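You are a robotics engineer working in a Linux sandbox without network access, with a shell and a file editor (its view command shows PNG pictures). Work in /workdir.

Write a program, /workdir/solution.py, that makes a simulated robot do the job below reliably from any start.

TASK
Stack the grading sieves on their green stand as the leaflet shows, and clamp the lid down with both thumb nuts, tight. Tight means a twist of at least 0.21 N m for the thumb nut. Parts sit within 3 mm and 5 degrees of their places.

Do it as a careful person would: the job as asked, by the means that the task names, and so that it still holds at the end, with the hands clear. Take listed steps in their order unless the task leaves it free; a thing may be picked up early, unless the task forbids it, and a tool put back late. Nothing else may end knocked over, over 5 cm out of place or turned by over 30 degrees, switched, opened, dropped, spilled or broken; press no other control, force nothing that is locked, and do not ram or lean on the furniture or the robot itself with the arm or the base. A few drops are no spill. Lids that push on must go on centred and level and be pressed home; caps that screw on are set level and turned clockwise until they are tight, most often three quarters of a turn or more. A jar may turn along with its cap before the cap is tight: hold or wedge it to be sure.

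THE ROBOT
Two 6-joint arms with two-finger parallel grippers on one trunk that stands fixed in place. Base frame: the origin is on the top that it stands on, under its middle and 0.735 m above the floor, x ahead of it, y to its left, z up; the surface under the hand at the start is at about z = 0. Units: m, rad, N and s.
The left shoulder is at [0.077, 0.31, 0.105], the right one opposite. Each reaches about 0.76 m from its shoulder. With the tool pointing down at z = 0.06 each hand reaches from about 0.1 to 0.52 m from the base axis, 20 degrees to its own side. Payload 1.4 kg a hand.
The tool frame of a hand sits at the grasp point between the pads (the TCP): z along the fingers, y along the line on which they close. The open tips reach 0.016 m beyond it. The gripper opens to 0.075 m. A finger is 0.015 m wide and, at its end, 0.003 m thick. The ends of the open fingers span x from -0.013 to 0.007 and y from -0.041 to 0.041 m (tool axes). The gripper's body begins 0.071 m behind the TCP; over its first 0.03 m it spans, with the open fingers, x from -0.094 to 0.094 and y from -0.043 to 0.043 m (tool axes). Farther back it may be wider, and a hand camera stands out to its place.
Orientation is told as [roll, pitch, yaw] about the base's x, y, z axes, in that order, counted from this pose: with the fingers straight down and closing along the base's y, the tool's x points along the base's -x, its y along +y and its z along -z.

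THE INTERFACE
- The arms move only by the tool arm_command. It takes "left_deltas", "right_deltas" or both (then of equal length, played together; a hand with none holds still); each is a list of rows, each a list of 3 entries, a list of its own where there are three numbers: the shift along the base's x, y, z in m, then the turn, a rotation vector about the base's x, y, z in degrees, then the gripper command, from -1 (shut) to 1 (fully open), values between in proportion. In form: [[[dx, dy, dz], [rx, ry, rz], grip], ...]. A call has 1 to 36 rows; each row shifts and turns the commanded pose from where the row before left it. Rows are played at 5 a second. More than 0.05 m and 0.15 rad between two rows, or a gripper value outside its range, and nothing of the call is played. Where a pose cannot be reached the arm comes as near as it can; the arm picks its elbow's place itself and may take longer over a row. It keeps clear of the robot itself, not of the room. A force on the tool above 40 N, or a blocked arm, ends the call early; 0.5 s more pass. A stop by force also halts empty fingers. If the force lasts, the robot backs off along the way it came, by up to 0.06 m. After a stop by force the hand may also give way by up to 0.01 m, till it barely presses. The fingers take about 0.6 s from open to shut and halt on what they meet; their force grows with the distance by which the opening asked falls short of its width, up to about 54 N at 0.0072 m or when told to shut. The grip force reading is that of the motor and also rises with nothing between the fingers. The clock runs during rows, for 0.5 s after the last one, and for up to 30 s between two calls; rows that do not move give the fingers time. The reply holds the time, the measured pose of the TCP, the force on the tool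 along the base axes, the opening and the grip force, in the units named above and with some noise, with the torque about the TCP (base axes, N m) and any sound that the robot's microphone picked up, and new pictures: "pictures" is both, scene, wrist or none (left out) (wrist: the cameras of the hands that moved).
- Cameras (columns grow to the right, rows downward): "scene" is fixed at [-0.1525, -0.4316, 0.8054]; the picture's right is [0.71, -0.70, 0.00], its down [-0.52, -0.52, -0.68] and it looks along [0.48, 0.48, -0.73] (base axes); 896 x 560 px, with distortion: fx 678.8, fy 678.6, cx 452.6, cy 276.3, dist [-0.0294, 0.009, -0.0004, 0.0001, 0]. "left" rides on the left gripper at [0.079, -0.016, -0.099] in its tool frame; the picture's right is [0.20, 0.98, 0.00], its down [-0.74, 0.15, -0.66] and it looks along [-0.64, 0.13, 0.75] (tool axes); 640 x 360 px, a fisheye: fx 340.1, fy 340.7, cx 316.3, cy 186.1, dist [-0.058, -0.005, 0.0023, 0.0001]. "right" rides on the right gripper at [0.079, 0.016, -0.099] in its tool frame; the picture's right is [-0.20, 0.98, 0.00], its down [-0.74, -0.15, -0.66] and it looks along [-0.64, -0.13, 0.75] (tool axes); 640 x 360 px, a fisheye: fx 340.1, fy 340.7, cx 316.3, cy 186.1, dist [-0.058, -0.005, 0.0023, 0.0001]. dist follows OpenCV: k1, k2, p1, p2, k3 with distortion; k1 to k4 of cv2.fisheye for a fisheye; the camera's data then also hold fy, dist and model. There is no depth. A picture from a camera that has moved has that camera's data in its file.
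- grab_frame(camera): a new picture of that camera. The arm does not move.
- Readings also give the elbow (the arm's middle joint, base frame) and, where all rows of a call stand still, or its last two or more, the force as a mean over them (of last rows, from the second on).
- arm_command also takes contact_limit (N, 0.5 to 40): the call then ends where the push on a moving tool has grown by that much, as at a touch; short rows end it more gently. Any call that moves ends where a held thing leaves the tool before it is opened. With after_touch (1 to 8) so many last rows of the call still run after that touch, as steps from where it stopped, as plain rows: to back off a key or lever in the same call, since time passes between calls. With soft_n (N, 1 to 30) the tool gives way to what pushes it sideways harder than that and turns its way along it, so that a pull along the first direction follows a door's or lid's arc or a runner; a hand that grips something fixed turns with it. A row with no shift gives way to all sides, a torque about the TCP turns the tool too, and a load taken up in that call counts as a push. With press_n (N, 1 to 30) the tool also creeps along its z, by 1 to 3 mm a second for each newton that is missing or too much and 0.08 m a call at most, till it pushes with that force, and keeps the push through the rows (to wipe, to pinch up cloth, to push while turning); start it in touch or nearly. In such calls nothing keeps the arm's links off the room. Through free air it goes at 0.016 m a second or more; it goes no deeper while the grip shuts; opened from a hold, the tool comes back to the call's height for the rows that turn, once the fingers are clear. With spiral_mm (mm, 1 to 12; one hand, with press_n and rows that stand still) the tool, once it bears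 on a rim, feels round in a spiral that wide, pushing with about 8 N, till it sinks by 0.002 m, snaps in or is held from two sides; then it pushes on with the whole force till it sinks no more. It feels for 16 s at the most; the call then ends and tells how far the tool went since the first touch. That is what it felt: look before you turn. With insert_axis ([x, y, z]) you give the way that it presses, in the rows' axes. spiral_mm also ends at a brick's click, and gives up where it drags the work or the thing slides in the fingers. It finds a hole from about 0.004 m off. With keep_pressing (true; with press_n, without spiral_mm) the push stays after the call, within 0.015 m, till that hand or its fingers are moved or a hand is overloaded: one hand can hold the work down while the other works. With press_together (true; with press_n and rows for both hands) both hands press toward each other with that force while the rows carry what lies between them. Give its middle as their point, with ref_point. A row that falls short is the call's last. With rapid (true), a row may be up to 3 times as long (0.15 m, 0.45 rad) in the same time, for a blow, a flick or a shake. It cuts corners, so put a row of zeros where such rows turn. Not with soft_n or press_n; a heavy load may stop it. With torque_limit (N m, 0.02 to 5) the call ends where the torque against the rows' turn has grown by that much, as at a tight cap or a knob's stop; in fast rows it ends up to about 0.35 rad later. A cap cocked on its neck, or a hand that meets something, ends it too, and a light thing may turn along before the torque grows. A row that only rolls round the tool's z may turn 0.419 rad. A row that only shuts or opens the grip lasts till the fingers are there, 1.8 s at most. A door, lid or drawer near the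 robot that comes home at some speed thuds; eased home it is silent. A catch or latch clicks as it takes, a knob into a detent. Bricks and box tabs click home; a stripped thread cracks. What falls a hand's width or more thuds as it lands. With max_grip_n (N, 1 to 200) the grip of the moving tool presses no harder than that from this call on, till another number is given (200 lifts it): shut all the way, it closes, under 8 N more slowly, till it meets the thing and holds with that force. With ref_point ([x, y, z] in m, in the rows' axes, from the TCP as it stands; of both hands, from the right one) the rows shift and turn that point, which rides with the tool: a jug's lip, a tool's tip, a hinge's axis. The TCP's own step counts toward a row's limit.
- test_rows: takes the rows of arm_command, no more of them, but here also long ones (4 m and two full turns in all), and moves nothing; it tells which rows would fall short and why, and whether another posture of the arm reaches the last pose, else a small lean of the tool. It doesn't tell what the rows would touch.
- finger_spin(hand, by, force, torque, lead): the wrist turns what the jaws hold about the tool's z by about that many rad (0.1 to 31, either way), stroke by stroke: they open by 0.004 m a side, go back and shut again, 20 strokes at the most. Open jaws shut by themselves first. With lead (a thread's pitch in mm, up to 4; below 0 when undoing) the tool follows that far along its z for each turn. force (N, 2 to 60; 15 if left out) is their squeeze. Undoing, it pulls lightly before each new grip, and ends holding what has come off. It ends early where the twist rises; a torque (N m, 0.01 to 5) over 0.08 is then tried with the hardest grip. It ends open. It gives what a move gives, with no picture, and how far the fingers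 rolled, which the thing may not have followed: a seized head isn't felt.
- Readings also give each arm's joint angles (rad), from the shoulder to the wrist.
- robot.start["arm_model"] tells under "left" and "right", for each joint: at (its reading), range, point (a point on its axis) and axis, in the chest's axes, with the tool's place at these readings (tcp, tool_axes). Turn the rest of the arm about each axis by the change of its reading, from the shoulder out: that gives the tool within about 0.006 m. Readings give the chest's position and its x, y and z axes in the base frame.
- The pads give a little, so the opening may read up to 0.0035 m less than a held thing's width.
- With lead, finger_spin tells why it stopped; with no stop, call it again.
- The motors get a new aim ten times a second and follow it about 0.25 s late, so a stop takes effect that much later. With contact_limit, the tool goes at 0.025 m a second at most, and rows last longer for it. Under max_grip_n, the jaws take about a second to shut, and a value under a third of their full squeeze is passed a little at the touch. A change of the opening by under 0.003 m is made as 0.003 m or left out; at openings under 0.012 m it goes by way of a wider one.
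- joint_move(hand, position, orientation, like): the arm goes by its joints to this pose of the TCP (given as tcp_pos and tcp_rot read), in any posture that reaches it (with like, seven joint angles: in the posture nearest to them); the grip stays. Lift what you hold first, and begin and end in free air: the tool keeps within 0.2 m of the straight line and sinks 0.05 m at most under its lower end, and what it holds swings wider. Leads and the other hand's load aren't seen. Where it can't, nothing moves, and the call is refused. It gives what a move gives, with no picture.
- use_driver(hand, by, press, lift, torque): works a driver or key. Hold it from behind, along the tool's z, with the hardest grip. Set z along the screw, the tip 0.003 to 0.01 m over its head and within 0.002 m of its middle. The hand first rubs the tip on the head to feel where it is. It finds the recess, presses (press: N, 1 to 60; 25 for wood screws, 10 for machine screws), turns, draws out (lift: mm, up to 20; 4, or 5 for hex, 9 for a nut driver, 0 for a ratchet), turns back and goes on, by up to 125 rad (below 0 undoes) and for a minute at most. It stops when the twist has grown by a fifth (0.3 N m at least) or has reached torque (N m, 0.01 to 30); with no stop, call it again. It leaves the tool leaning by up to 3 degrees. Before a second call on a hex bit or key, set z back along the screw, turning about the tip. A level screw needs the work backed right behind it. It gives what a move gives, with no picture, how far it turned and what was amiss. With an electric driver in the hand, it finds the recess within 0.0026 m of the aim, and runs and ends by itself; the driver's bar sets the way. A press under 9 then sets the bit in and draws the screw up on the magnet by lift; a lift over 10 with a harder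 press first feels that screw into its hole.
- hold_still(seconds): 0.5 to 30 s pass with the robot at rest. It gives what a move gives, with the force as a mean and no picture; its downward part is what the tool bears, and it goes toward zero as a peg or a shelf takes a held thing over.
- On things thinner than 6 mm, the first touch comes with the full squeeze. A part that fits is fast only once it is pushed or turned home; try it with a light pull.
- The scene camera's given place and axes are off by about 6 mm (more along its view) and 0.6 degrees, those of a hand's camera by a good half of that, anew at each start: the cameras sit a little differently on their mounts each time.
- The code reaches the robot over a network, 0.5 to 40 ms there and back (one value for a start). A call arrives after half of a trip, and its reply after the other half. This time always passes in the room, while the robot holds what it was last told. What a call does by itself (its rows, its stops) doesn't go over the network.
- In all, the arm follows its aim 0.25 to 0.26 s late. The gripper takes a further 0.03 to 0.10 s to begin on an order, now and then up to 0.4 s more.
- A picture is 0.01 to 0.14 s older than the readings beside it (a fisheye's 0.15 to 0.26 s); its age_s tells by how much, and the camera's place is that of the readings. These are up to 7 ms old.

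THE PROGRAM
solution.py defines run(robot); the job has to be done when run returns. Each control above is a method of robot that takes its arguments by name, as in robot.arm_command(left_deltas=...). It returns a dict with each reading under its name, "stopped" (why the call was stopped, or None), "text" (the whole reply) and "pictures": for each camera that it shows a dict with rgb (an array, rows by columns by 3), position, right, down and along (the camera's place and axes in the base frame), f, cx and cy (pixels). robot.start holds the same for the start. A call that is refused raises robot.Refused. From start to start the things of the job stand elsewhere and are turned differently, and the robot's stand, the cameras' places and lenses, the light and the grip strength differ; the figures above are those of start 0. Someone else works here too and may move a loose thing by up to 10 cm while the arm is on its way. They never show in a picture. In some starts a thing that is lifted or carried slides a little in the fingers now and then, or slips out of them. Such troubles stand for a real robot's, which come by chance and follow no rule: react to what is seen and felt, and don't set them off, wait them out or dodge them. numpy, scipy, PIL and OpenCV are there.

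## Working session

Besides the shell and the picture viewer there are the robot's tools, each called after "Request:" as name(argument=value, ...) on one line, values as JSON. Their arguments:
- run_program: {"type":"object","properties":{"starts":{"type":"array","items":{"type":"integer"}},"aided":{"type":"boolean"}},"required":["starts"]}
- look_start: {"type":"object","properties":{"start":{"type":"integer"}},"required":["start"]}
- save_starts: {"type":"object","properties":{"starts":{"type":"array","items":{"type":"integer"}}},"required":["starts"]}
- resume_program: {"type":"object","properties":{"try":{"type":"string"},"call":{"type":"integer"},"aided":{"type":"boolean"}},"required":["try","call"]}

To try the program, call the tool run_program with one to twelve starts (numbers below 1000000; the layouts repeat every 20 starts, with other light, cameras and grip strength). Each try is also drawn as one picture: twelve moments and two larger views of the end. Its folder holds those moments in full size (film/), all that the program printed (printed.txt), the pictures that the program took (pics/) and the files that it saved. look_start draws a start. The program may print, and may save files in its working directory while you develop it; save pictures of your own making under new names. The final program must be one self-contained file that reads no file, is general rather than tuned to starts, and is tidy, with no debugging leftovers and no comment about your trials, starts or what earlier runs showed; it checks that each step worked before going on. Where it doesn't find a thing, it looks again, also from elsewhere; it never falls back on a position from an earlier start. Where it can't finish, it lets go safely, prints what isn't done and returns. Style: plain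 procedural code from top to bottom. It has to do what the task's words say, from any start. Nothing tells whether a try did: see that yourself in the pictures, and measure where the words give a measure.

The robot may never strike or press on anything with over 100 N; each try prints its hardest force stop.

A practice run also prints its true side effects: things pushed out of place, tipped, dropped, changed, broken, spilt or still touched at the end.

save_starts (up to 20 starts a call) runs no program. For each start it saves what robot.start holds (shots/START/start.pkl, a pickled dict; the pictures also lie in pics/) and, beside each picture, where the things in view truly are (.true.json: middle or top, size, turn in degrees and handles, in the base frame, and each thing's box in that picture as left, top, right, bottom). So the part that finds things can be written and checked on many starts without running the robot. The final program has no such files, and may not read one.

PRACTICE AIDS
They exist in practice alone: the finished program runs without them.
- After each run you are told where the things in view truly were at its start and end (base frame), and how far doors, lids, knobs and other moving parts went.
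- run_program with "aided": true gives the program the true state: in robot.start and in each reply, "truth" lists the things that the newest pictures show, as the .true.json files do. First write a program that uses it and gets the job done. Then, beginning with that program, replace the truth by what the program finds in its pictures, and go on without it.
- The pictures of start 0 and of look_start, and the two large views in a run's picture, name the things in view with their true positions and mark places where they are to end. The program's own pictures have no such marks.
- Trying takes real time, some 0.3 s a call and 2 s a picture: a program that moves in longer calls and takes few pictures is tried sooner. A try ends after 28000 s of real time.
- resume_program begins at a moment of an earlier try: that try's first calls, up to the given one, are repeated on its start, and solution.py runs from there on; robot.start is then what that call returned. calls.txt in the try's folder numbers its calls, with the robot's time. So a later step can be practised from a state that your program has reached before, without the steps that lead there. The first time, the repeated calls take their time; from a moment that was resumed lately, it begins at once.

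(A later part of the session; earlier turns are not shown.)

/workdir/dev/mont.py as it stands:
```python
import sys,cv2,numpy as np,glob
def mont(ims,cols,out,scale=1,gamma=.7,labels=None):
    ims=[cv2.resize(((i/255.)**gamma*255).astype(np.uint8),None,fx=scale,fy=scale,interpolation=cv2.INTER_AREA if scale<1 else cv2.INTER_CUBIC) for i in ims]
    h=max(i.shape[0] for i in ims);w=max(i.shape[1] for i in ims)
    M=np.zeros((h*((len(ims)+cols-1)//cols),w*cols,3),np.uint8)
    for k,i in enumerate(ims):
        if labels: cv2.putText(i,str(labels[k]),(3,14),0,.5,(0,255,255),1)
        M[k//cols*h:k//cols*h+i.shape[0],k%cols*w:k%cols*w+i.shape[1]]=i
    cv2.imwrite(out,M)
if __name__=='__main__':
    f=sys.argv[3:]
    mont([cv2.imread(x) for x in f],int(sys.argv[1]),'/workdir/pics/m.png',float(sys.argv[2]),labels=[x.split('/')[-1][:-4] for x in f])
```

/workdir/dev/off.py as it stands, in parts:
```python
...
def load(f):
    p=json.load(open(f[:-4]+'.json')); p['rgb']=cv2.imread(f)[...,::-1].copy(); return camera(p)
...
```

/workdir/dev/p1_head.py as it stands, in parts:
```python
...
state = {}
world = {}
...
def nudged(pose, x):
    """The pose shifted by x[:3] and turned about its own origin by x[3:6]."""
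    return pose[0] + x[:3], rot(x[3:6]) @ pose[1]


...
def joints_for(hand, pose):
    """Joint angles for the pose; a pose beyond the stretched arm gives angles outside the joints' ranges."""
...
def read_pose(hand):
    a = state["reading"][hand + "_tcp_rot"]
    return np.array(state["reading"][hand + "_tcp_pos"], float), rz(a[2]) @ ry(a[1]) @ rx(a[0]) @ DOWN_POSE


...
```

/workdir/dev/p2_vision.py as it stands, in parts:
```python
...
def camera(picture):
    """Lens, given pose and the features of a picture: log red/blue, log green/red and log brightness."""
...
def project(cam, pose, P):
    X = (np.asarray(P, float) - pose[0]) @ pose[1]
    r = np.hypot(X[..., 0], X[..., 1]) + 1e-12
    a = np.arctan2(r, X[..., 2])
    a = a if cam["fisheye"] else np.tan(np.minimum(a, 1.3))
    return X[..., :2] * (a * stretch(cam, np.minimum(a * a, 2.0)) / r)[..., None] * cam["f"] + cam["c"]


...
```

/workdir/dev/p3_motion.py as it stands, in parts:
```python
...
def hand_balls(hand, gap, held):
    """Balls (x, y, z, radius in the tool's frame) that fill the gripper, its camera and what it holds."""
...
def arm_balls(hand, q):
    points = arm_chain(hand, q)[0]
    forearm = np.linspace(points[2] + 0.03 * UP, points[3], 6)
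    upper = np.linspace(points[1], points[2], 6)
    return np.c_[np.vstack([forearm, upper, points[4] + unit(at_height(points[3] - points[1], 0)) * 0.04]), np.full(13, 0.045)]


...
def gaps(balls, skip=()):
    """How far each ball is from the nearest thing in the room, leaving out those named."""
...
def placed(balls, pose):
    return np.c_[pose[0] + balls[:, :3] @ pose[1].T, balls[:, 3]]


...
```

```bash
cd /workdir; d=$(ls -d runs/*/ | tail -1); head -40 $d/printed.txt
```

```text
left [ 0.0789 -0.0191 -0.0997] 0.9401709401709402
right [ 0.0727  0.0155 -0.094 ] 0.9739130434782609
   look0 c1 l ok d [ 2.8  2.9 -2.6] [ 0.7  2.  -3.9] sd [0.6 0.4 0.6] board:124/0.99 plate:89/0.89 seat:31/0.71 rods:46/0.91
   look1 c2 l ok d [1.5 6.3 3.9] [ 1.8  0.1 -1.1] sd [0.4 0.3 0.6] board:87/0.98 plate:95/0.99 seat:39/0.46 rods:30/0.93
   look2 c3 l ok d [ 5.7  0.8 -6.4] [ 1.2 -0.3 -0.3] sd [0.7 1.5 0.2] board:54/0.91 pan:64/0.77 | pan [280.5 -75.    9. ] tilt 0.0
at grasp c9 p [328.5 -88.1  47.3] lag [ 0.6  0.1 -0.7] [ 0.  -0.1 -0.1] F [1.2, -1.6, -0.5] T [0.0, 0.02, -0.01] open 0.04 0.0
   look3 c9 l ok d [ 1.1  1.8 -3. ] [ 0.6  0.4 -0.1] sd [0.7 1.3 0.2] board:40/0.72 pan:69/0.70 | pan [280.5 -74.5   9. ] tilt 0.0
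shut c10 p [329.4 -86.3  44.3] lag [ 0.5  0.1 -0.7] [ 0.1 -0.2 -0.1] F [0.6, -1.2, 0.4] T [0.0, -0.03, -0.01] open 0.0035 53.8
   TRUE catch pan [0.282, -0.079, 0.032] yaw -84.0 tilt 2 [0.008, 0.055]
lifted c11 p [328.7 -86.4  93.8] lag [ 0.4  1.2 -2.9] [-0.1  0.1 -0.3] F [-1.8, 2.4, -2.8] T [-0.08, -0.08, -0.05] open 0.0035 53.8
   look4 c11 l ok d [-0.8  1.2 -2.8] [0.3 0.3 0. ] sd [0.7 1.2 0.5] board:44/0.80 pan:57/0.70 | pan [279.5 -78.9  56.8] tilt 1.6
   TRUE catch pan [0.28, -0.078, 0.079] yaw -85.0 tilt 2 [0.056, 0.102]
   look5 c12 l ok d [ 1.9 -0.9  6.1] [-0.6 -0.1 -0.1] sd [0.3 0.2 0.6] board:79/0.89 plate:31/0.74 seat:8/0.12 rods:32/0.72 pan:57/0.89 | pan [395.1  96.6  60. ] tilt 0.2
   look6 c18 l ok d [ 0.6 -0.8 -1.5] [ 0.2 -0.3  0.1] sd [0.2 0.2 0.4] board:64/0.95 plate:32/0.84 seat:17/0.00 rods:28/0.96 pan:58/1.00 | pan [395.   95.9  34.5] tilt 0.7
hover c23 p [442.9  90.   73.4] lag [13.2  2.1 -8.6] [ 0.7 -1.9  1. ] F [7.9, -1.7, -1.3] T [0.02, 0.14, 0.15] open 0.0035 54.3
   TRUE catch pan [0.395, 0.097, 0.058] yaw -84.0 tilt 1 [0.036, 0.08]
0.008 c24 p [443.1  89.8  73. ] lag [13.4  1.9 -4.9] [ 0.5 -2.1  1.2] F [6.0, -1.4, -2.3] T [0.16, 0.13, 0.17] open 0.0035 54.4
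0.004 c25 p [443.5  89.5  71.6] lag [13.8  1.6 -2.2] [ 0.2 -2.3  1.3] F [5.6, -1.3, -0.2] T [0.06, 0.21, 0.2] open 0.0035 54.4
0 c26 p [443.5  88.7  69.2] lag [13.8  0.8 -0.4] [ 0.  -2.5  1.3] F [5.2, -1.5, 0.4] T [0.03, 0.26, 0.24] open 0.0035 53.5
-0.004 c27 p [444.2  88.3  68.9] lag [14.4  0.4  3.4] [-0.3 -2.8  1.3] F [6.3, -2.4, 2.0] T [0.2, 0.23, 0.23] open 0.0035 54.6
   look7 c27 l ok d [-0.8  0.4  0.8] [ 0.  -0.   0.1] sd [0.2 0.2 0.3] board:64/0.94 plate:31/0.81 seat:15/0.27 rods:28/0.96 pan:57/1.00 | pan [396.1  94.2  32.5] tilt 1.6
   TRUE catch pan [0.396, 0.095, 0.054] yaw -83.0 tilt 2 [0.03, 0.078]
   look8 c29 l ok d [-0.8  0.4 -1.2] [ 0.2  0.  -0. ] sd [0.2 0.2 0.4] board:69/0.75 plate:38/0.84 rods:34/0.85 pan:70/0.79 | pan [400.2  93.2  31. ] tilt 5.6
   TRUE catch pan [0.4, 0.095, 0.053] yaw -85.0 tilt 7 [0.025, 0.082]
   TRUE sieve stand [0.391, 0.096, 0.101] yaw -90.0 tilt 0 [0.009, 0.194]
   look9 c30 l ok d [ 2.1 -3.6  2. ] [-1.2 -0.2 -0.3] sd [1.  0.3 0.3] board:57/0.84 plate:57/0.82 rods:51/0.94 fine:58/0.95 | fine [303.  425.2   9. ] tilt 0.0
at grasp c37 p [320.  471.1  47.2] lag [-0.8 -0.9 -0.2] [-0.3  0.1 -0.1] F [0.9, 0.5, 0.2] T [0.03, -0.03, -0.03] open 0.0406 0.1
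   look10 c37 l ok d [-0.9 -0.6 -1.3] [-0.2  0.   0.3] sd [0.9 0.2 0.2] board:43/0.95 plate:34/0.85 rods:28/0.93 fine:71/0.97 | fine [303.8 425.1   9. ] tilt 0.0
shut c38 p [319.8 470.7  46.2] lag [-0.1 -0.7  0.1] [-0.1 -0.1 -0.1] F [-0.3, -0.2, 0.3] T [0.04, 0.01, 0.0] open 0.0032 53.7
   TRUE fine sieve [0.308, 0.424, 0.032] yaw 39.0 tilt 2 [0.008, 0.055]
lifted c39 p [318.7 470.3  92.5] lag [-1.2 -1.4 -4.7] [-0.4  0.7 -0.1] F [0.6, -0.3, -2.4] T [0.07, -0.05, 0.01] open 0.0032 53.2
   look11 c39 l ok d [ 0.5  0.3 -0.6] [0.1 0.1 0. ] sd [0.7 0.3 0.6] board:55/0.80 plate:49/0.76 rods:43/0.98 fine:57/0.82 | fine [305.9 423.8  58. ] tilt 2.6
   TRUE fine sieve [0.306, 0.424, 0.078] yaw 38.0 tilt 2 [0.054, 0.101]
   look12 c40 l ok d [ 0.3 -0.5  0.3] [-0.1  0.1  0.1] sd [0.3 0.2 0.5] board:64/0.89 plate:26/0.62 rods:28/0.86 fine:57/0.75 | fine [393.4  95.4  92.9] tilt 1.0
   look13 c46 l ok d [-0.7 -0.3  0.4] [-0.2  0.1 -0. ] sd [0.3 0.2 0.4] board:68/0.84 plate:27/0.52 rods:29/0.83 fine:57/0.77 | fine [391.2  93.5  82.4] tilt 1.5
hover c51 p [438.9  87.6 119.1] lag [ 1.1 -3.3 20. ] [-3.5 -1.4  0.4] F [2.0, 1.3, 7.5] T [-0.55, 0.46, -0.03] open 0.0032 53.6
   TRUE fine sieve [0.39, 0.093, 0.104] yaw -46.0 tilt 2 [0.081, 0.128]
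0.008 c52 p [440.   86.9 119. ] lag [ 2.2 -4.  24. ] [-3.8 -1.9  0.4] F [2.2, 2.0, 9.0] T [-0.6, 0.52, -0.02] open 0.0032 53.9
0.004 c53 p [440.1  86.4 118.5] lag [ 2.4 -4.5 27.6] [-4.2 -2.   0.4] F [2.2, 1.1, 10.5] T [-0.68, 0.54, -0.04] open 0.0032 54.0
0 c54 p [440.   85.9 117.4] lag [ 2.3 -5.  30.5] [-4.7 -1.9  0.4] F [2.2, 1.2, 11.2] T [-0.76, 0.59, -0.1] open 0.0032 54.0
```

```bash
cd /workdir/runs/005_start0; ls pics | grep scene.png | tr '\n' ' '; python3 - <<'E'
import cv2,sys,glob
sys.path.insert(0,'/workdir/dev')
from mont import mont
ims=[cv2.imread(f'look{i:03d}.jpg') for i in (4,6,11,13)]
mont(ims,2,'/workdir/pics/m.png',.9,1)
f=sorted(glob.glob('pics/*scene.png'))
mont([cv2.imread(x)[40:340,330:660] for x in (f[3],f[4],f[5])],3,'/workdir/pics/z.png',1.8)
E
```

```text
000_scene.png 017_scene.png 020_scene.png 037_scene.png 043_scene.png 047_scene.png 061_scene.png 064_scene.png 081_scene.png 087_scene.png 091_scene.png 
```

View /workdir/pics/m.png

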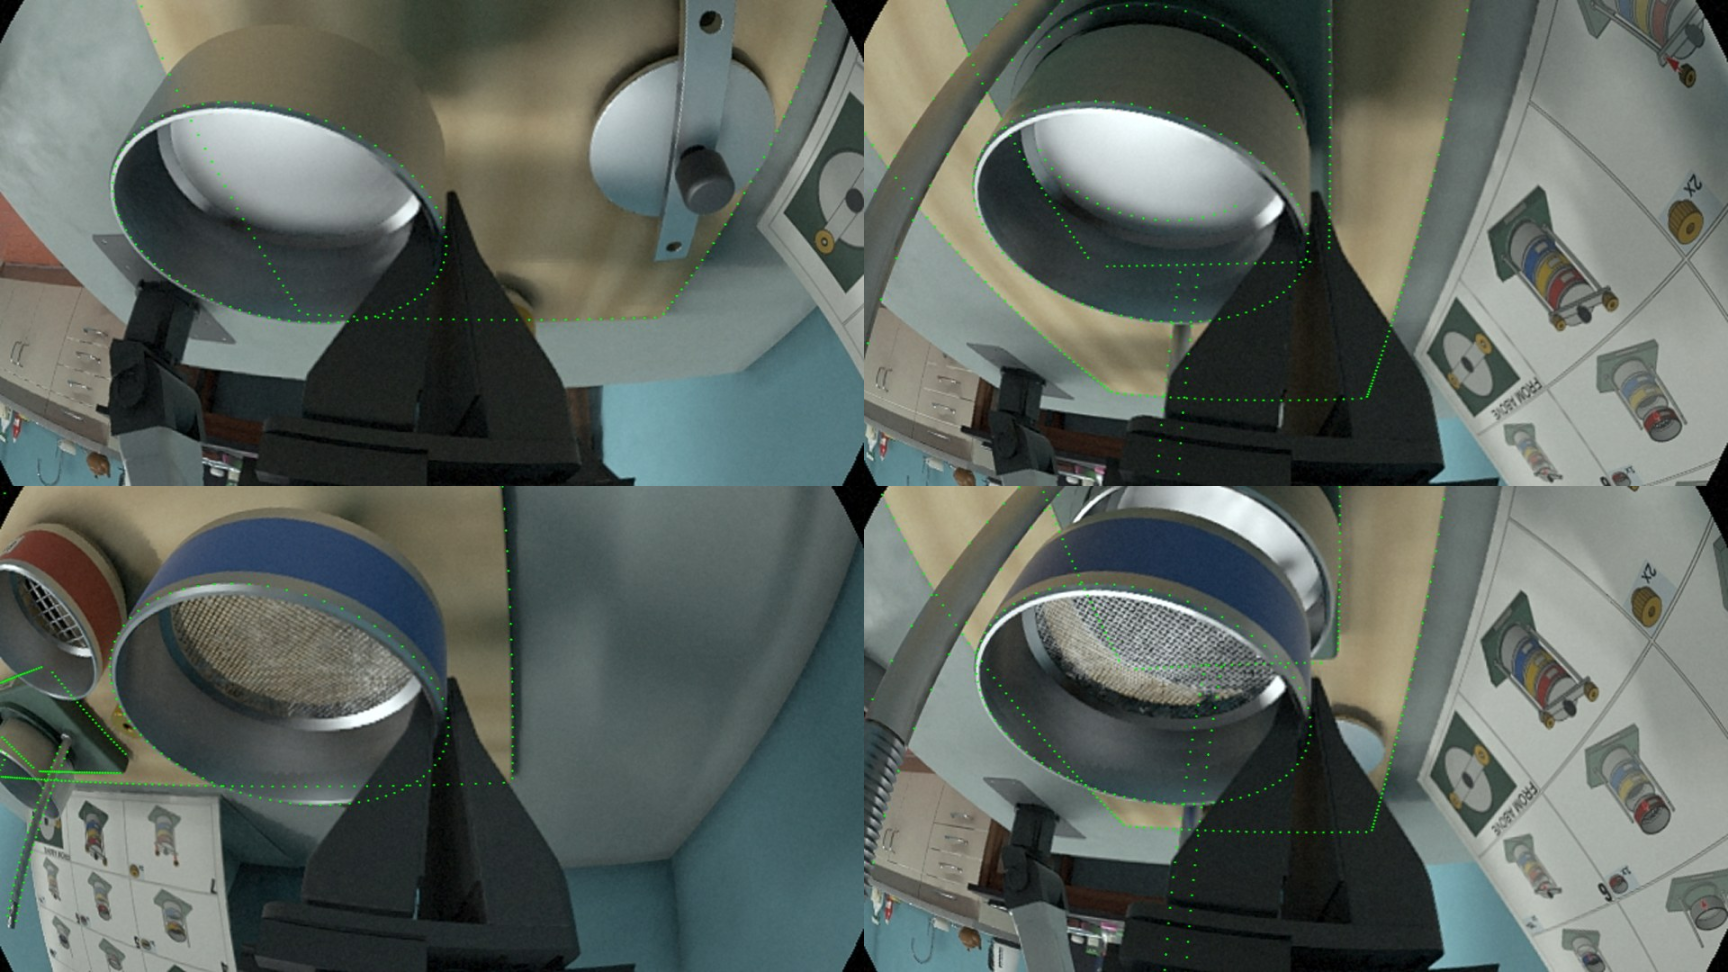

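View /workdir/pics/z.png

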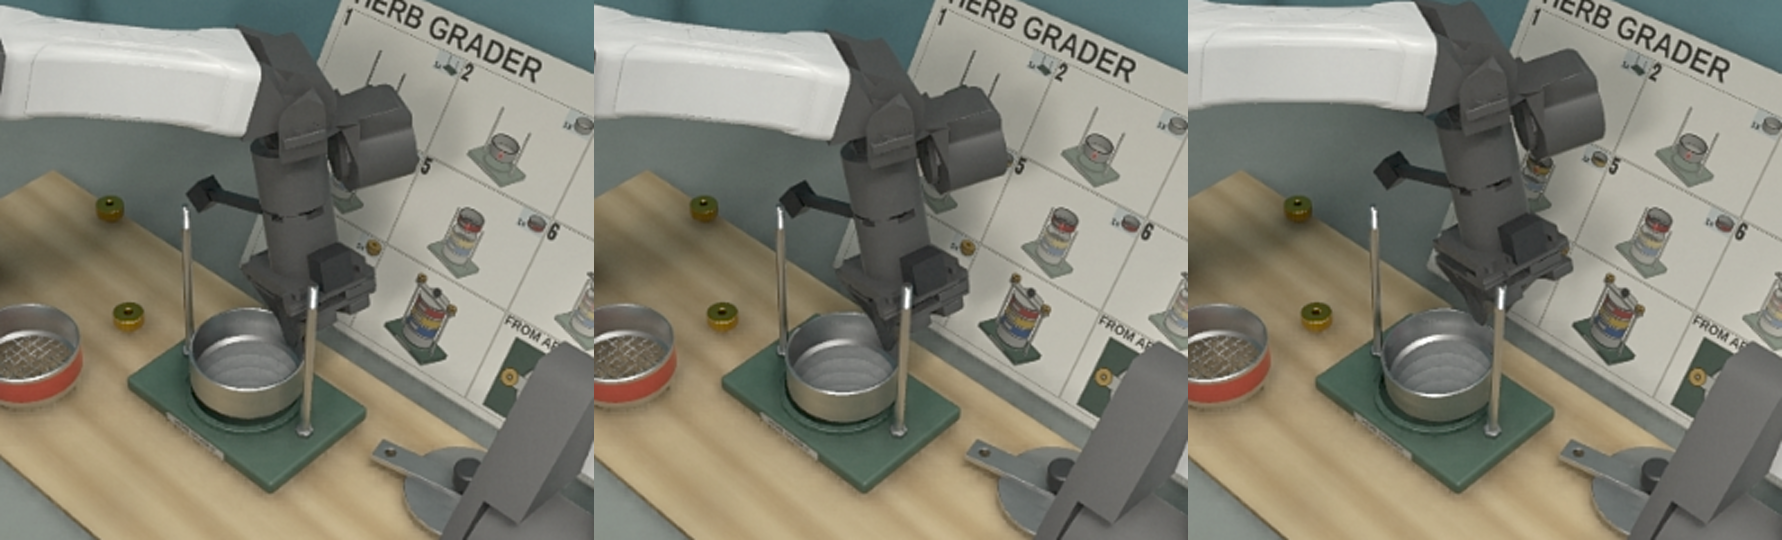

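```bash
cd /workdir/dev; cat > ol.py <<'E'
import sys,json,glob,os
for f in ('p1_head','p2_vision','p3_motion'): exec(open(f'/workdir/dev/{f}.py').read())
for f in ('p4_survey','p5_task'):
    if os.path.exists(f'/workdir/dev/{f}.py'): exec(open(f'/workdir/dev/{f}.py').read())
raw_look=look
exec(open('/workdir/dev/dbg.py').read())
from mont import mont
def loadpic(f):
    p=json.load(open(f[:-4]+'.json')); p['rgb']=cv2.imread(f)[...,::-1].copy(); return p
def loadlog(d):
    L=pickle.load(open(d+'/log.pkl','rb'))
    for e in L: e['pic']['rgb']=cv2.imdecode(e['pic']['rgb'],1)
    return L
def restore(e):
    s,r,w=copy.deepcopy(e['snap']);state.clear();state.update(s);state['reading']=r;world.clear();world.update(w)
def rundir(n): return glob.glob(f'/workdir/runs/{int(n):03d}_*')[0]
E
cat > t8.py <<'E'
from ol import *
L=loadlog(rundir(5));ims=[]
for k,f,box in((7,'043',(420,40,260,290)),(11,'064',(150,0,260,290)),(4,'020',(420,100,260,290))):
    restore(L[k]);tool=L[k]['tool'];cam=camera(loadpic(rundir(5)+f'/pics/{f}_scene.png'))
    pose=nudged(cam['pose'],np.r_[0,.0086,0,np.radians([0,.6,-.4])])
    B=np.vstack([placed(hand_balls('left',.003,None),tool),arm_balls('left',joints_for('left',read_pose('left')))])
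    print(gaps(B,('pan','fine')).min(),np.argmin(gaps(B,('pan','fine'))))
    im=cv2.resize(((cam['rgb'][...,::-1]/255.)**.6*255).astype(np.uint8),None,fx=2.4,fy=2.4,interpolation=cv2.INTER_CUBIC);m=np.zeros(im.shape[:2],np.uint8)
    for b in B: cv2.circle(m,tuple((project(cam,pose,b[:3])*2.4).astype(int)),int(b[3]*cam['f'][0]/((b[:3]-pose[0])@pose[1][:,2])*2.4),1,-1)
    cv2.drawContours(im,cv2.findContours(m,cv2.RETR_LIST,1)[0],-1,(0,255,0),1)
    x,y,w,h=[int(v*2.4) for v in box];ims.append(im[y:y+h,x:x+w])
mont(ims,3,'../pics/m.png',1,1)
E
python3 t8.py; python3 -c "
import cv2
im=cv2.imread('/workdir/runs/005_start0/film.png');print(im.shape);h=im.shape[0];cv2.imwrite('/workdir/pics/z.png',im[int(h*.55):])"
```

```text
-0.0019196000466422305 32
0.06 63
0.02584199015483832 52
(1000, 1280, 3)
```

View /workdir/pics/m.png

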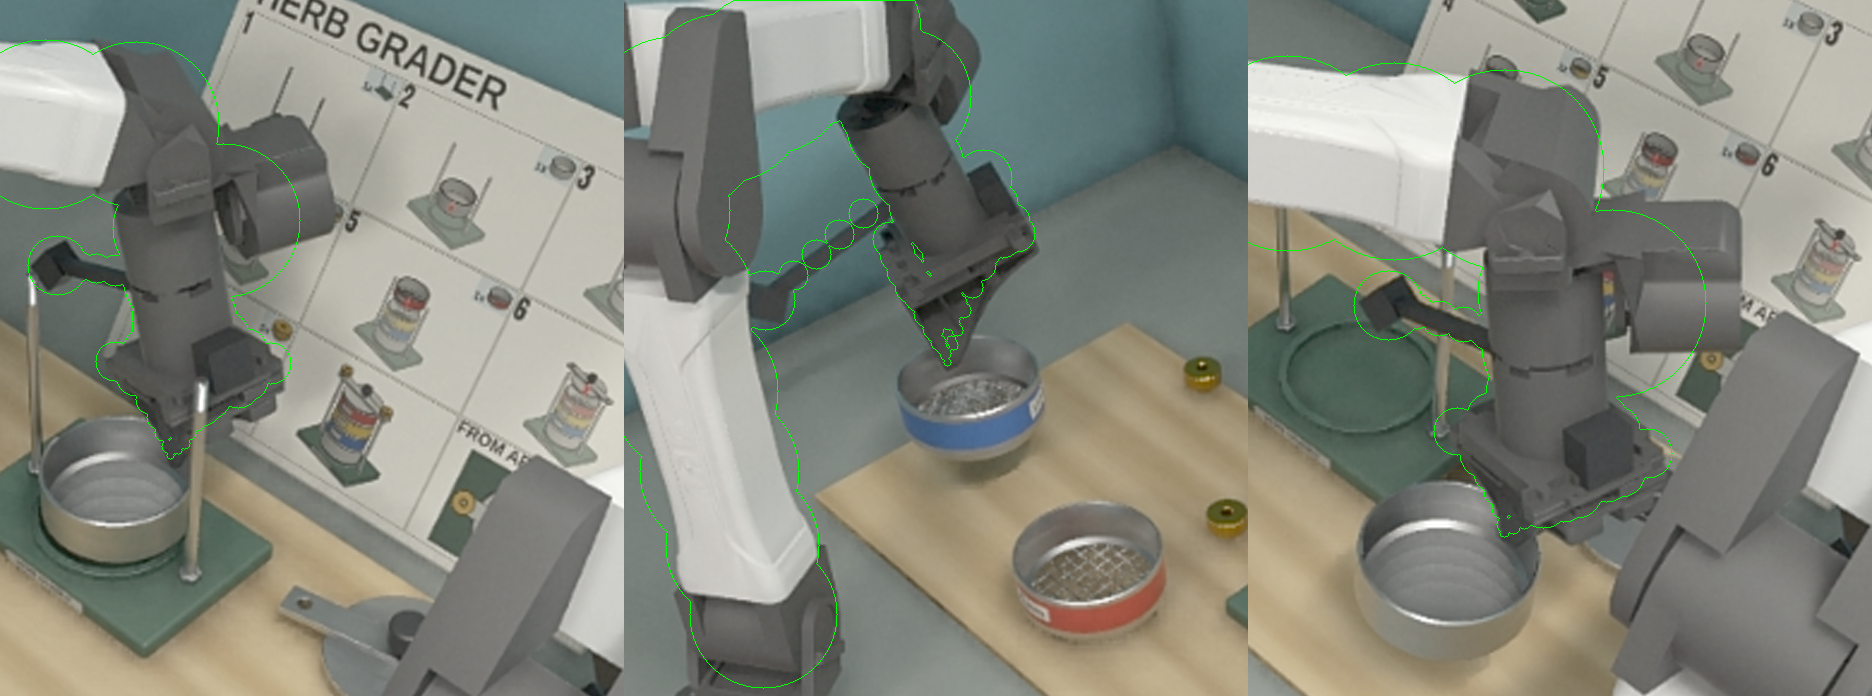

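View /workdir/pics/z.png

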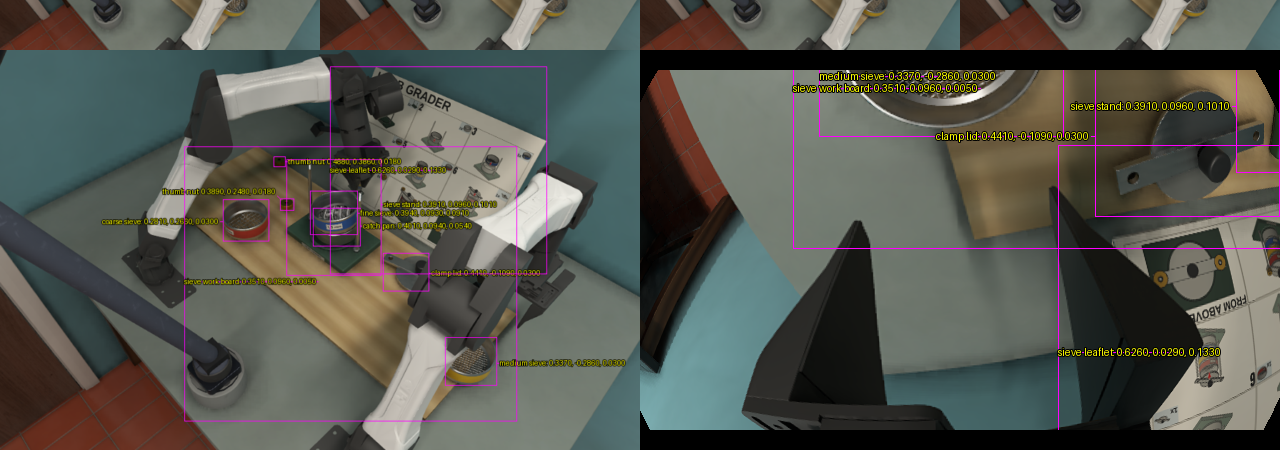

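```bash
cd /workdir/dev; ls -la; cat mk.sh; cat p1_head.py
```

```text
total 33288
drwxr-xr-x 2 agent agent     4096 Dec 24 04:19 .
drwxr-xr-x 8 agent agent     4096 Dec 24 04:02 ..
-rw-r--r-- 1 agent agent     2651 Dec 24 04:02 base.py
-rw-r--r-- 1 agent agent     1648 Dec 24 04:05 cam.py
-rw-r--r-- 1 agent agent 17664165 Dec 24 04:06 cams0.pkl
-rw-r--r-- 1 agent agent 16280389 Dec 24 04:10 cams1.pkl
-rw-r--r-- 1 agent agent     3836 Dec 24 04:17 dbg.py
-rw-r--r-- 1 agent agent     2753 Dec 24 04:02 devlib.py
-rw-r--r-- 1 agent agent     1476 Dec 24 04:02 e1.py
-rw-r--r-- 1 agent agent     1139 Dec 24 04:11 e2.py
-rw-r--r-- 1 agent agent     2335 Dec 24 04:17 e3.py
-rw-r--r-- 1 agent agent     4520 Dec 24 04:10 fit0.py
-rw-r--r-- 1 agent agent     1467 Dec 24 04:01 kin0.py
-rwxr-xr-x 1 agent agent       93 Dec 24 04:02 mk.sh
-rw-r--r-- 1 agent agent      756 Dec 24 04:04 mont.py
-rw-r--r-- 1 agent agent     1077 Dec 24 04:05 off.py
-rw-r--r-- 1 agent agent      751 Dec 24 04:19 ol.py
-rw-r--r-- 1 agent agent     7392 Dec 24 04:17 p1_head.py
-rw-r--r-- 1 agent agent    17884 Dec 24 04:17 p2_vision.py
-rw-r--r-- 1 agent agent    10540 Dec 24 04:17 p3_motion.py
-rw-r--r-- 1 agent agent      877 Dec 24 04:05 t1.py
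-rw-r--r-- 1 agent agent     1213 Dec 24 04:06 t2.py
-rw-r--r-- 1 agent agent      733 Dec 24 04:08 t3.py
-rw-r--r-- 1 agent agent      982 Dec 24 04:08 t4.py
-rw-r--r-- 1 agent agent     2128 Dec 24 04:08 t5.py
-rw-r--r-- 1 agent agent     2337 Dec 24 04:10 t6.py
-rw-r--r-- 1 agent agent     1201 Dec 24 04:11 t7.py
-rw-r--r-- 1 agent agent      968 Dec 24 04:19 t8.py
#!/bin/bash
cd /workdir/dev; cat "$@" > ../solution.py; python3 -m py_compile ../solution.py
"""Stacks the herb grader (pan, fine, medium, coarse sieve, lid) and clamps it with both thumb nuts.

The motors' readings are some degrees and millimetres off the hands' true poses. Every wrist picture is therefore
fitted with a model of the work place, and what that reveals is used to correct the next moves.
Units are m, rad, N and s unless a name or text says degrees. A pose is a pair (position, rotation matrix).
"""
import cv2
import numpy as np
from scipy.ndimage import gaussian_filter1d, maximum_filter1d
from scipy.optimize import least_squares
from scipy.spatial.transform import Rotation

UP = np.array([0.0, 0.0, 1.0])
DOWN_POSE = np.diag([-1.0, 1.0, -1.0])
SIDE = {"left": 1.0, "right": -1.0}
Q_LOW = np.array([-2.58, -1.536, 0.035, -1.536, -1.536, -2.059])
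Q_HIGH = np.array([2.58, 2.059, 3.054, 1.536, 1.536, 2.059])

# Sizes of the parts; heights are above the table.
BOARD_HALF, BOARD_TOP = (0.15, 0.4), 0.009
PLATE_HALF, PLATE_LOW, PLATE_TOP, PLATE_ROUND = (0.0625, 0.09), 0.012, 0.027, 0.003
SEAT_INNER, SEAT_OUTER, SEAT_TOP = 0.046, 0.052, 0.032
ROD_OFFSET, ROD_RADIUS, ROD_TOP = 0.07, 0.004, 0.1935
RIM_RADIUS, WALL_RADIUS, SIEVE_HEIGHT, SIEVE_PITCH = 0.0506, 0.0495, 0.042, 0.036
LID_DISC, BAR_TOP, KNOB_TOP = 0.0102, 0.016, 0.041
BAR_HALF, HOLE_RADIUS, KNOB_RADIUS = (0.083, 0.0115), 0.0047, 0.0125
NUT_RADIUS, NUT_HEIGHT, HUB_RADIUS, HUB_HEIGHT, BORE_RADIUS = 0.0148, 0.018, 0.008, 0.007, 0.004
LEAFLET_HALF, LEAFLET_TOP, LEAFLET_LEAN = 0.21, 0.265, 0.095
ORDER = ("pan", "fine", "medium", "coarse")

state = {}
world = {}


class GiveUp(Exception):
    """A step that cannot be finished."""


# ---------------------------------------------------------------- geometry and the arm

def unit(v):
    return v / (np.linalg.norm(v, axis=-1, keepdims=True) + 1e-12)


def rot(v):
    return cv2.Rodrigues(np.asarray(v, float).reshape(3, 1))[0]


def rotvec(R):
    return Rotation.from_matrix(R).as_rotvec()


def rx(a):
    c, s = np.cos(a), np.sin(a)
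    return np.array([[1, 0, 0], [0, c, -s], [0, s, c]])


def ry(a):
    c, s = np.cos(a), np.sin(a)
    return np.array([[c, 0, s], [0, 1, 0], [-s, 0, c]])


def rz(a):
    c, s = np.cos(a), np.sin(a)
    return np.array([[c, -s, 0], [s, c, 0], [0, 0, 1]])


def at_height(p, z):
    return np.array([p[0], p[1], z])


def compose(a, b):
    return a[0] + a[1] @ b[0], a[1] @ b[1]


def invert(a):
    return -a[1].T @ a[0], a[1].T


def shifted(pose, v):
    return pose[0] + v, pose[1]


def nudged(pose, x):
    """The pose shifted by x[:3] and turned about its own origin by x[3:6]."""
    return pose[0] + x[:3], rot(x[3:6]) @ pose[1]


def difference(a, b):
    """The nudge that takes pose b to pose a."""
    return np.r_[a[0] - b[0], rotvec(a[1] @ b[1].T)]


def tilt_of(R):
    """Degrees between a part's axis and the vertical."""
    return np.degrees(np.arccos(np.clip(R[2, 2], -1, 1)))


def tool_rot(yaw, lean=0.0, roll=0.0):
    """Tool axes for degrees of yaw, of lean about the closing line (fingertips ahead) and of roll to the side."""
    return rz(np.radians(yaw)) @ ry(-np.radians(lean)) @ rx(np.radians(roll)) @ DOWN_POSE


def arm_foot(hand):
    return np.array([0.06, 0.3 * SIDE[hand], 0.0])


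def bearing(hand, p):
    """Degrees at which the point lies as seen from the arm's foot."""
    d = p[:2] - arm_foot(hand)[:2]
    return np.degrees(np.arctan2(d[1], d[0]))


def arm_chain(hand, q):
    """A point on each joint's axis, the axes, and the tool's pose."""
    R = rz(q[0])
    across = R[:, 1]
    shoulder = arm_foot(hand) + R @ [0.02, 0, 0.105]
    R = R @ ry(q[1])
    elbow = shoulder + R @ [0, 0, 0.264]
    R = R @ ry(q[2] - np.pi / 2)
    bend = elbow + R @ [0.245, 0, 0.06]
    R = R @ ry(q[3] - np.pi / 2)
    wrist = bend + R @ [0, 0, -0.074]
    R2 = R @ rx(q[4]) @ rz(q[5])
    points = np.array([arm_foot(hand), shoulder, elbow, bend, wrist, wrist])
    axes = np.array([UP, across, across, across, R[:, 0], R2[:, 2]])
    return points, axes, (wrist + R2 @ [-0.044, 0, -0.1663], R2 @ DOWN_POSE)


def tool_pose(hand, q):
    return arm_chain(hand, q)[2]


def joints_for(hand, pose):
    """Joint angles for the pose; a pose beyond the stretched arm gives angles outside the joints' ranges."""
    p, R = pose
    wrist = p - R @ [0.044, 0, 0.1663] - arm_foot(hand)
    q0 = np.arctan2(wrist[1], wrist[0])
    M = rz(-q0) @ R @ DOWN_POSE
    pitch = np.arctan2(M[0, 2], M[2, 2])
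    r = np.hypot(wrist[0], wrist[1]) + 0.074 * np.sin(pitch) - 0.02
    h = wrist[2] + 0.074 * np.cos(pitch) - 0.105
    upper, fore = 0.264, np.hypot(0.245, 0.06)
    c = (r * r + h * h - upper ** 2 - fore ** 2) / (2 * upper * fore)
    bend = np.arccos(np.clip(c, -1, 1))
    q1 = np.arctan2(r, h) - np.arctan2(fore * np.sin(bend), upper + fore * np.cos(bend))
    q2 = bend + np.arctan2(0.06, 0.245) if c < 0.97 else -1.0
    return np.array([q0, q1, q2, pitch + np.pi - q1 - q2, -np.arcsin(np.clip(M[1, 2], -1, 1)),
                     np.arctan2(M[1, 0], M[1, 1])])


def joint_room(q):
    return float(min((q - Q_LOW).min(), (Q_HIGH - q).min()))


def read_pose(hand):
    a = state["reading"][hand + "_tcp_rot"]
    return np.array(state["reading"][hand + "_tcp_pos"], float), rz(a[2]) @ ry(a[1]) @ rx(a[0]) @ DOWN_POSE


def opening(hand):
    return max(state["reading"][hand + "_opening"], 0.0)


# ---------------------------------------------------------------- how far a hand is off its readings

def error_basis(hand, pose):
    """Joint angles, and how errors in the joints, the tool and the base would show at this read pose."""
    q = joints_for(hand, pose)
    points, axes, _ = arm_chain(hand, np.clip(q, Q_LOW, Q_HIGH))
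    joints = np.vstack([np.cross(axes, pose[0] - points).T, axes.T])
    tool = np.kron(np.diag([0.004, 0.05]), pose[1])
    base = np.diag([0.008, 0.008, 0.003, 0.008, 0.008, 0.012])
    return q, joints, np.hstack([joints * 0.012, tool, base]), state["looks"]


def error_kernel(a, b):
    dq = a[0] - b[0]
    K = a[2] @ b[2].T + (a[1] * (0.012 ** 2 * np.exp(-0.5 * (dq / 0.7) ** 2))) @ b[1].T
    local = np.exp(-0.5 * (dq @ dq) / 0.4 ** 2) + 0.4 * np.exp(-abs(a[3] - b[3]) / 3.0)
    return K + np.diag([0.0012 ** 2] * 3 + [0.004 ** 2] * 3) * local


def note_error(hand, basis, L, y):
    """Adds what a picture told of the hand's error e, in the form y = L e + noise of size one."""
    seen = state["errors"][hand] = state["errors"][hand][-23:] + [(basis, L, y)]
    K = np.block([[La @ error_kernel(a, b) @ Lb.T for b, Lb, _ in seen] for a, La, _ in seen])
    inverse = np.linalg.inv(K + np.eye(len(K)))
    state["solved"][hand] = inverse, inverse @ np.concatenate([s[2] for s in seen])


def hand_error(hand, pose):
    """Mean and covariance of the nudge from this read pose to the true one (a Gaussian process)."""
    a = error_basis(hand, pose)
    if not state["errors"][hand]:
        return np.zeros(6), error_kernel(a, a)
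    inverse, weights = state["solved"][hand]
    k = np.hstack([error_kernel(a, b) @ L.T for b, L, _ in state["errors"][hand]])
    return k @ weights, error_kernel(a, a) - k @ inverse @ k.T


def true_pose(hand):
    pose = read_pose(hand)
    return nudged(pose, hand_error(hand, pose)[0])


def as_read(hand, pose):
    """What the motors read when the tool truly has this pose."""
    guess = pose
    for _ in range(2):
        guess = nudged(pose, -hand_error(hand, guess)[0])
    return guess
```

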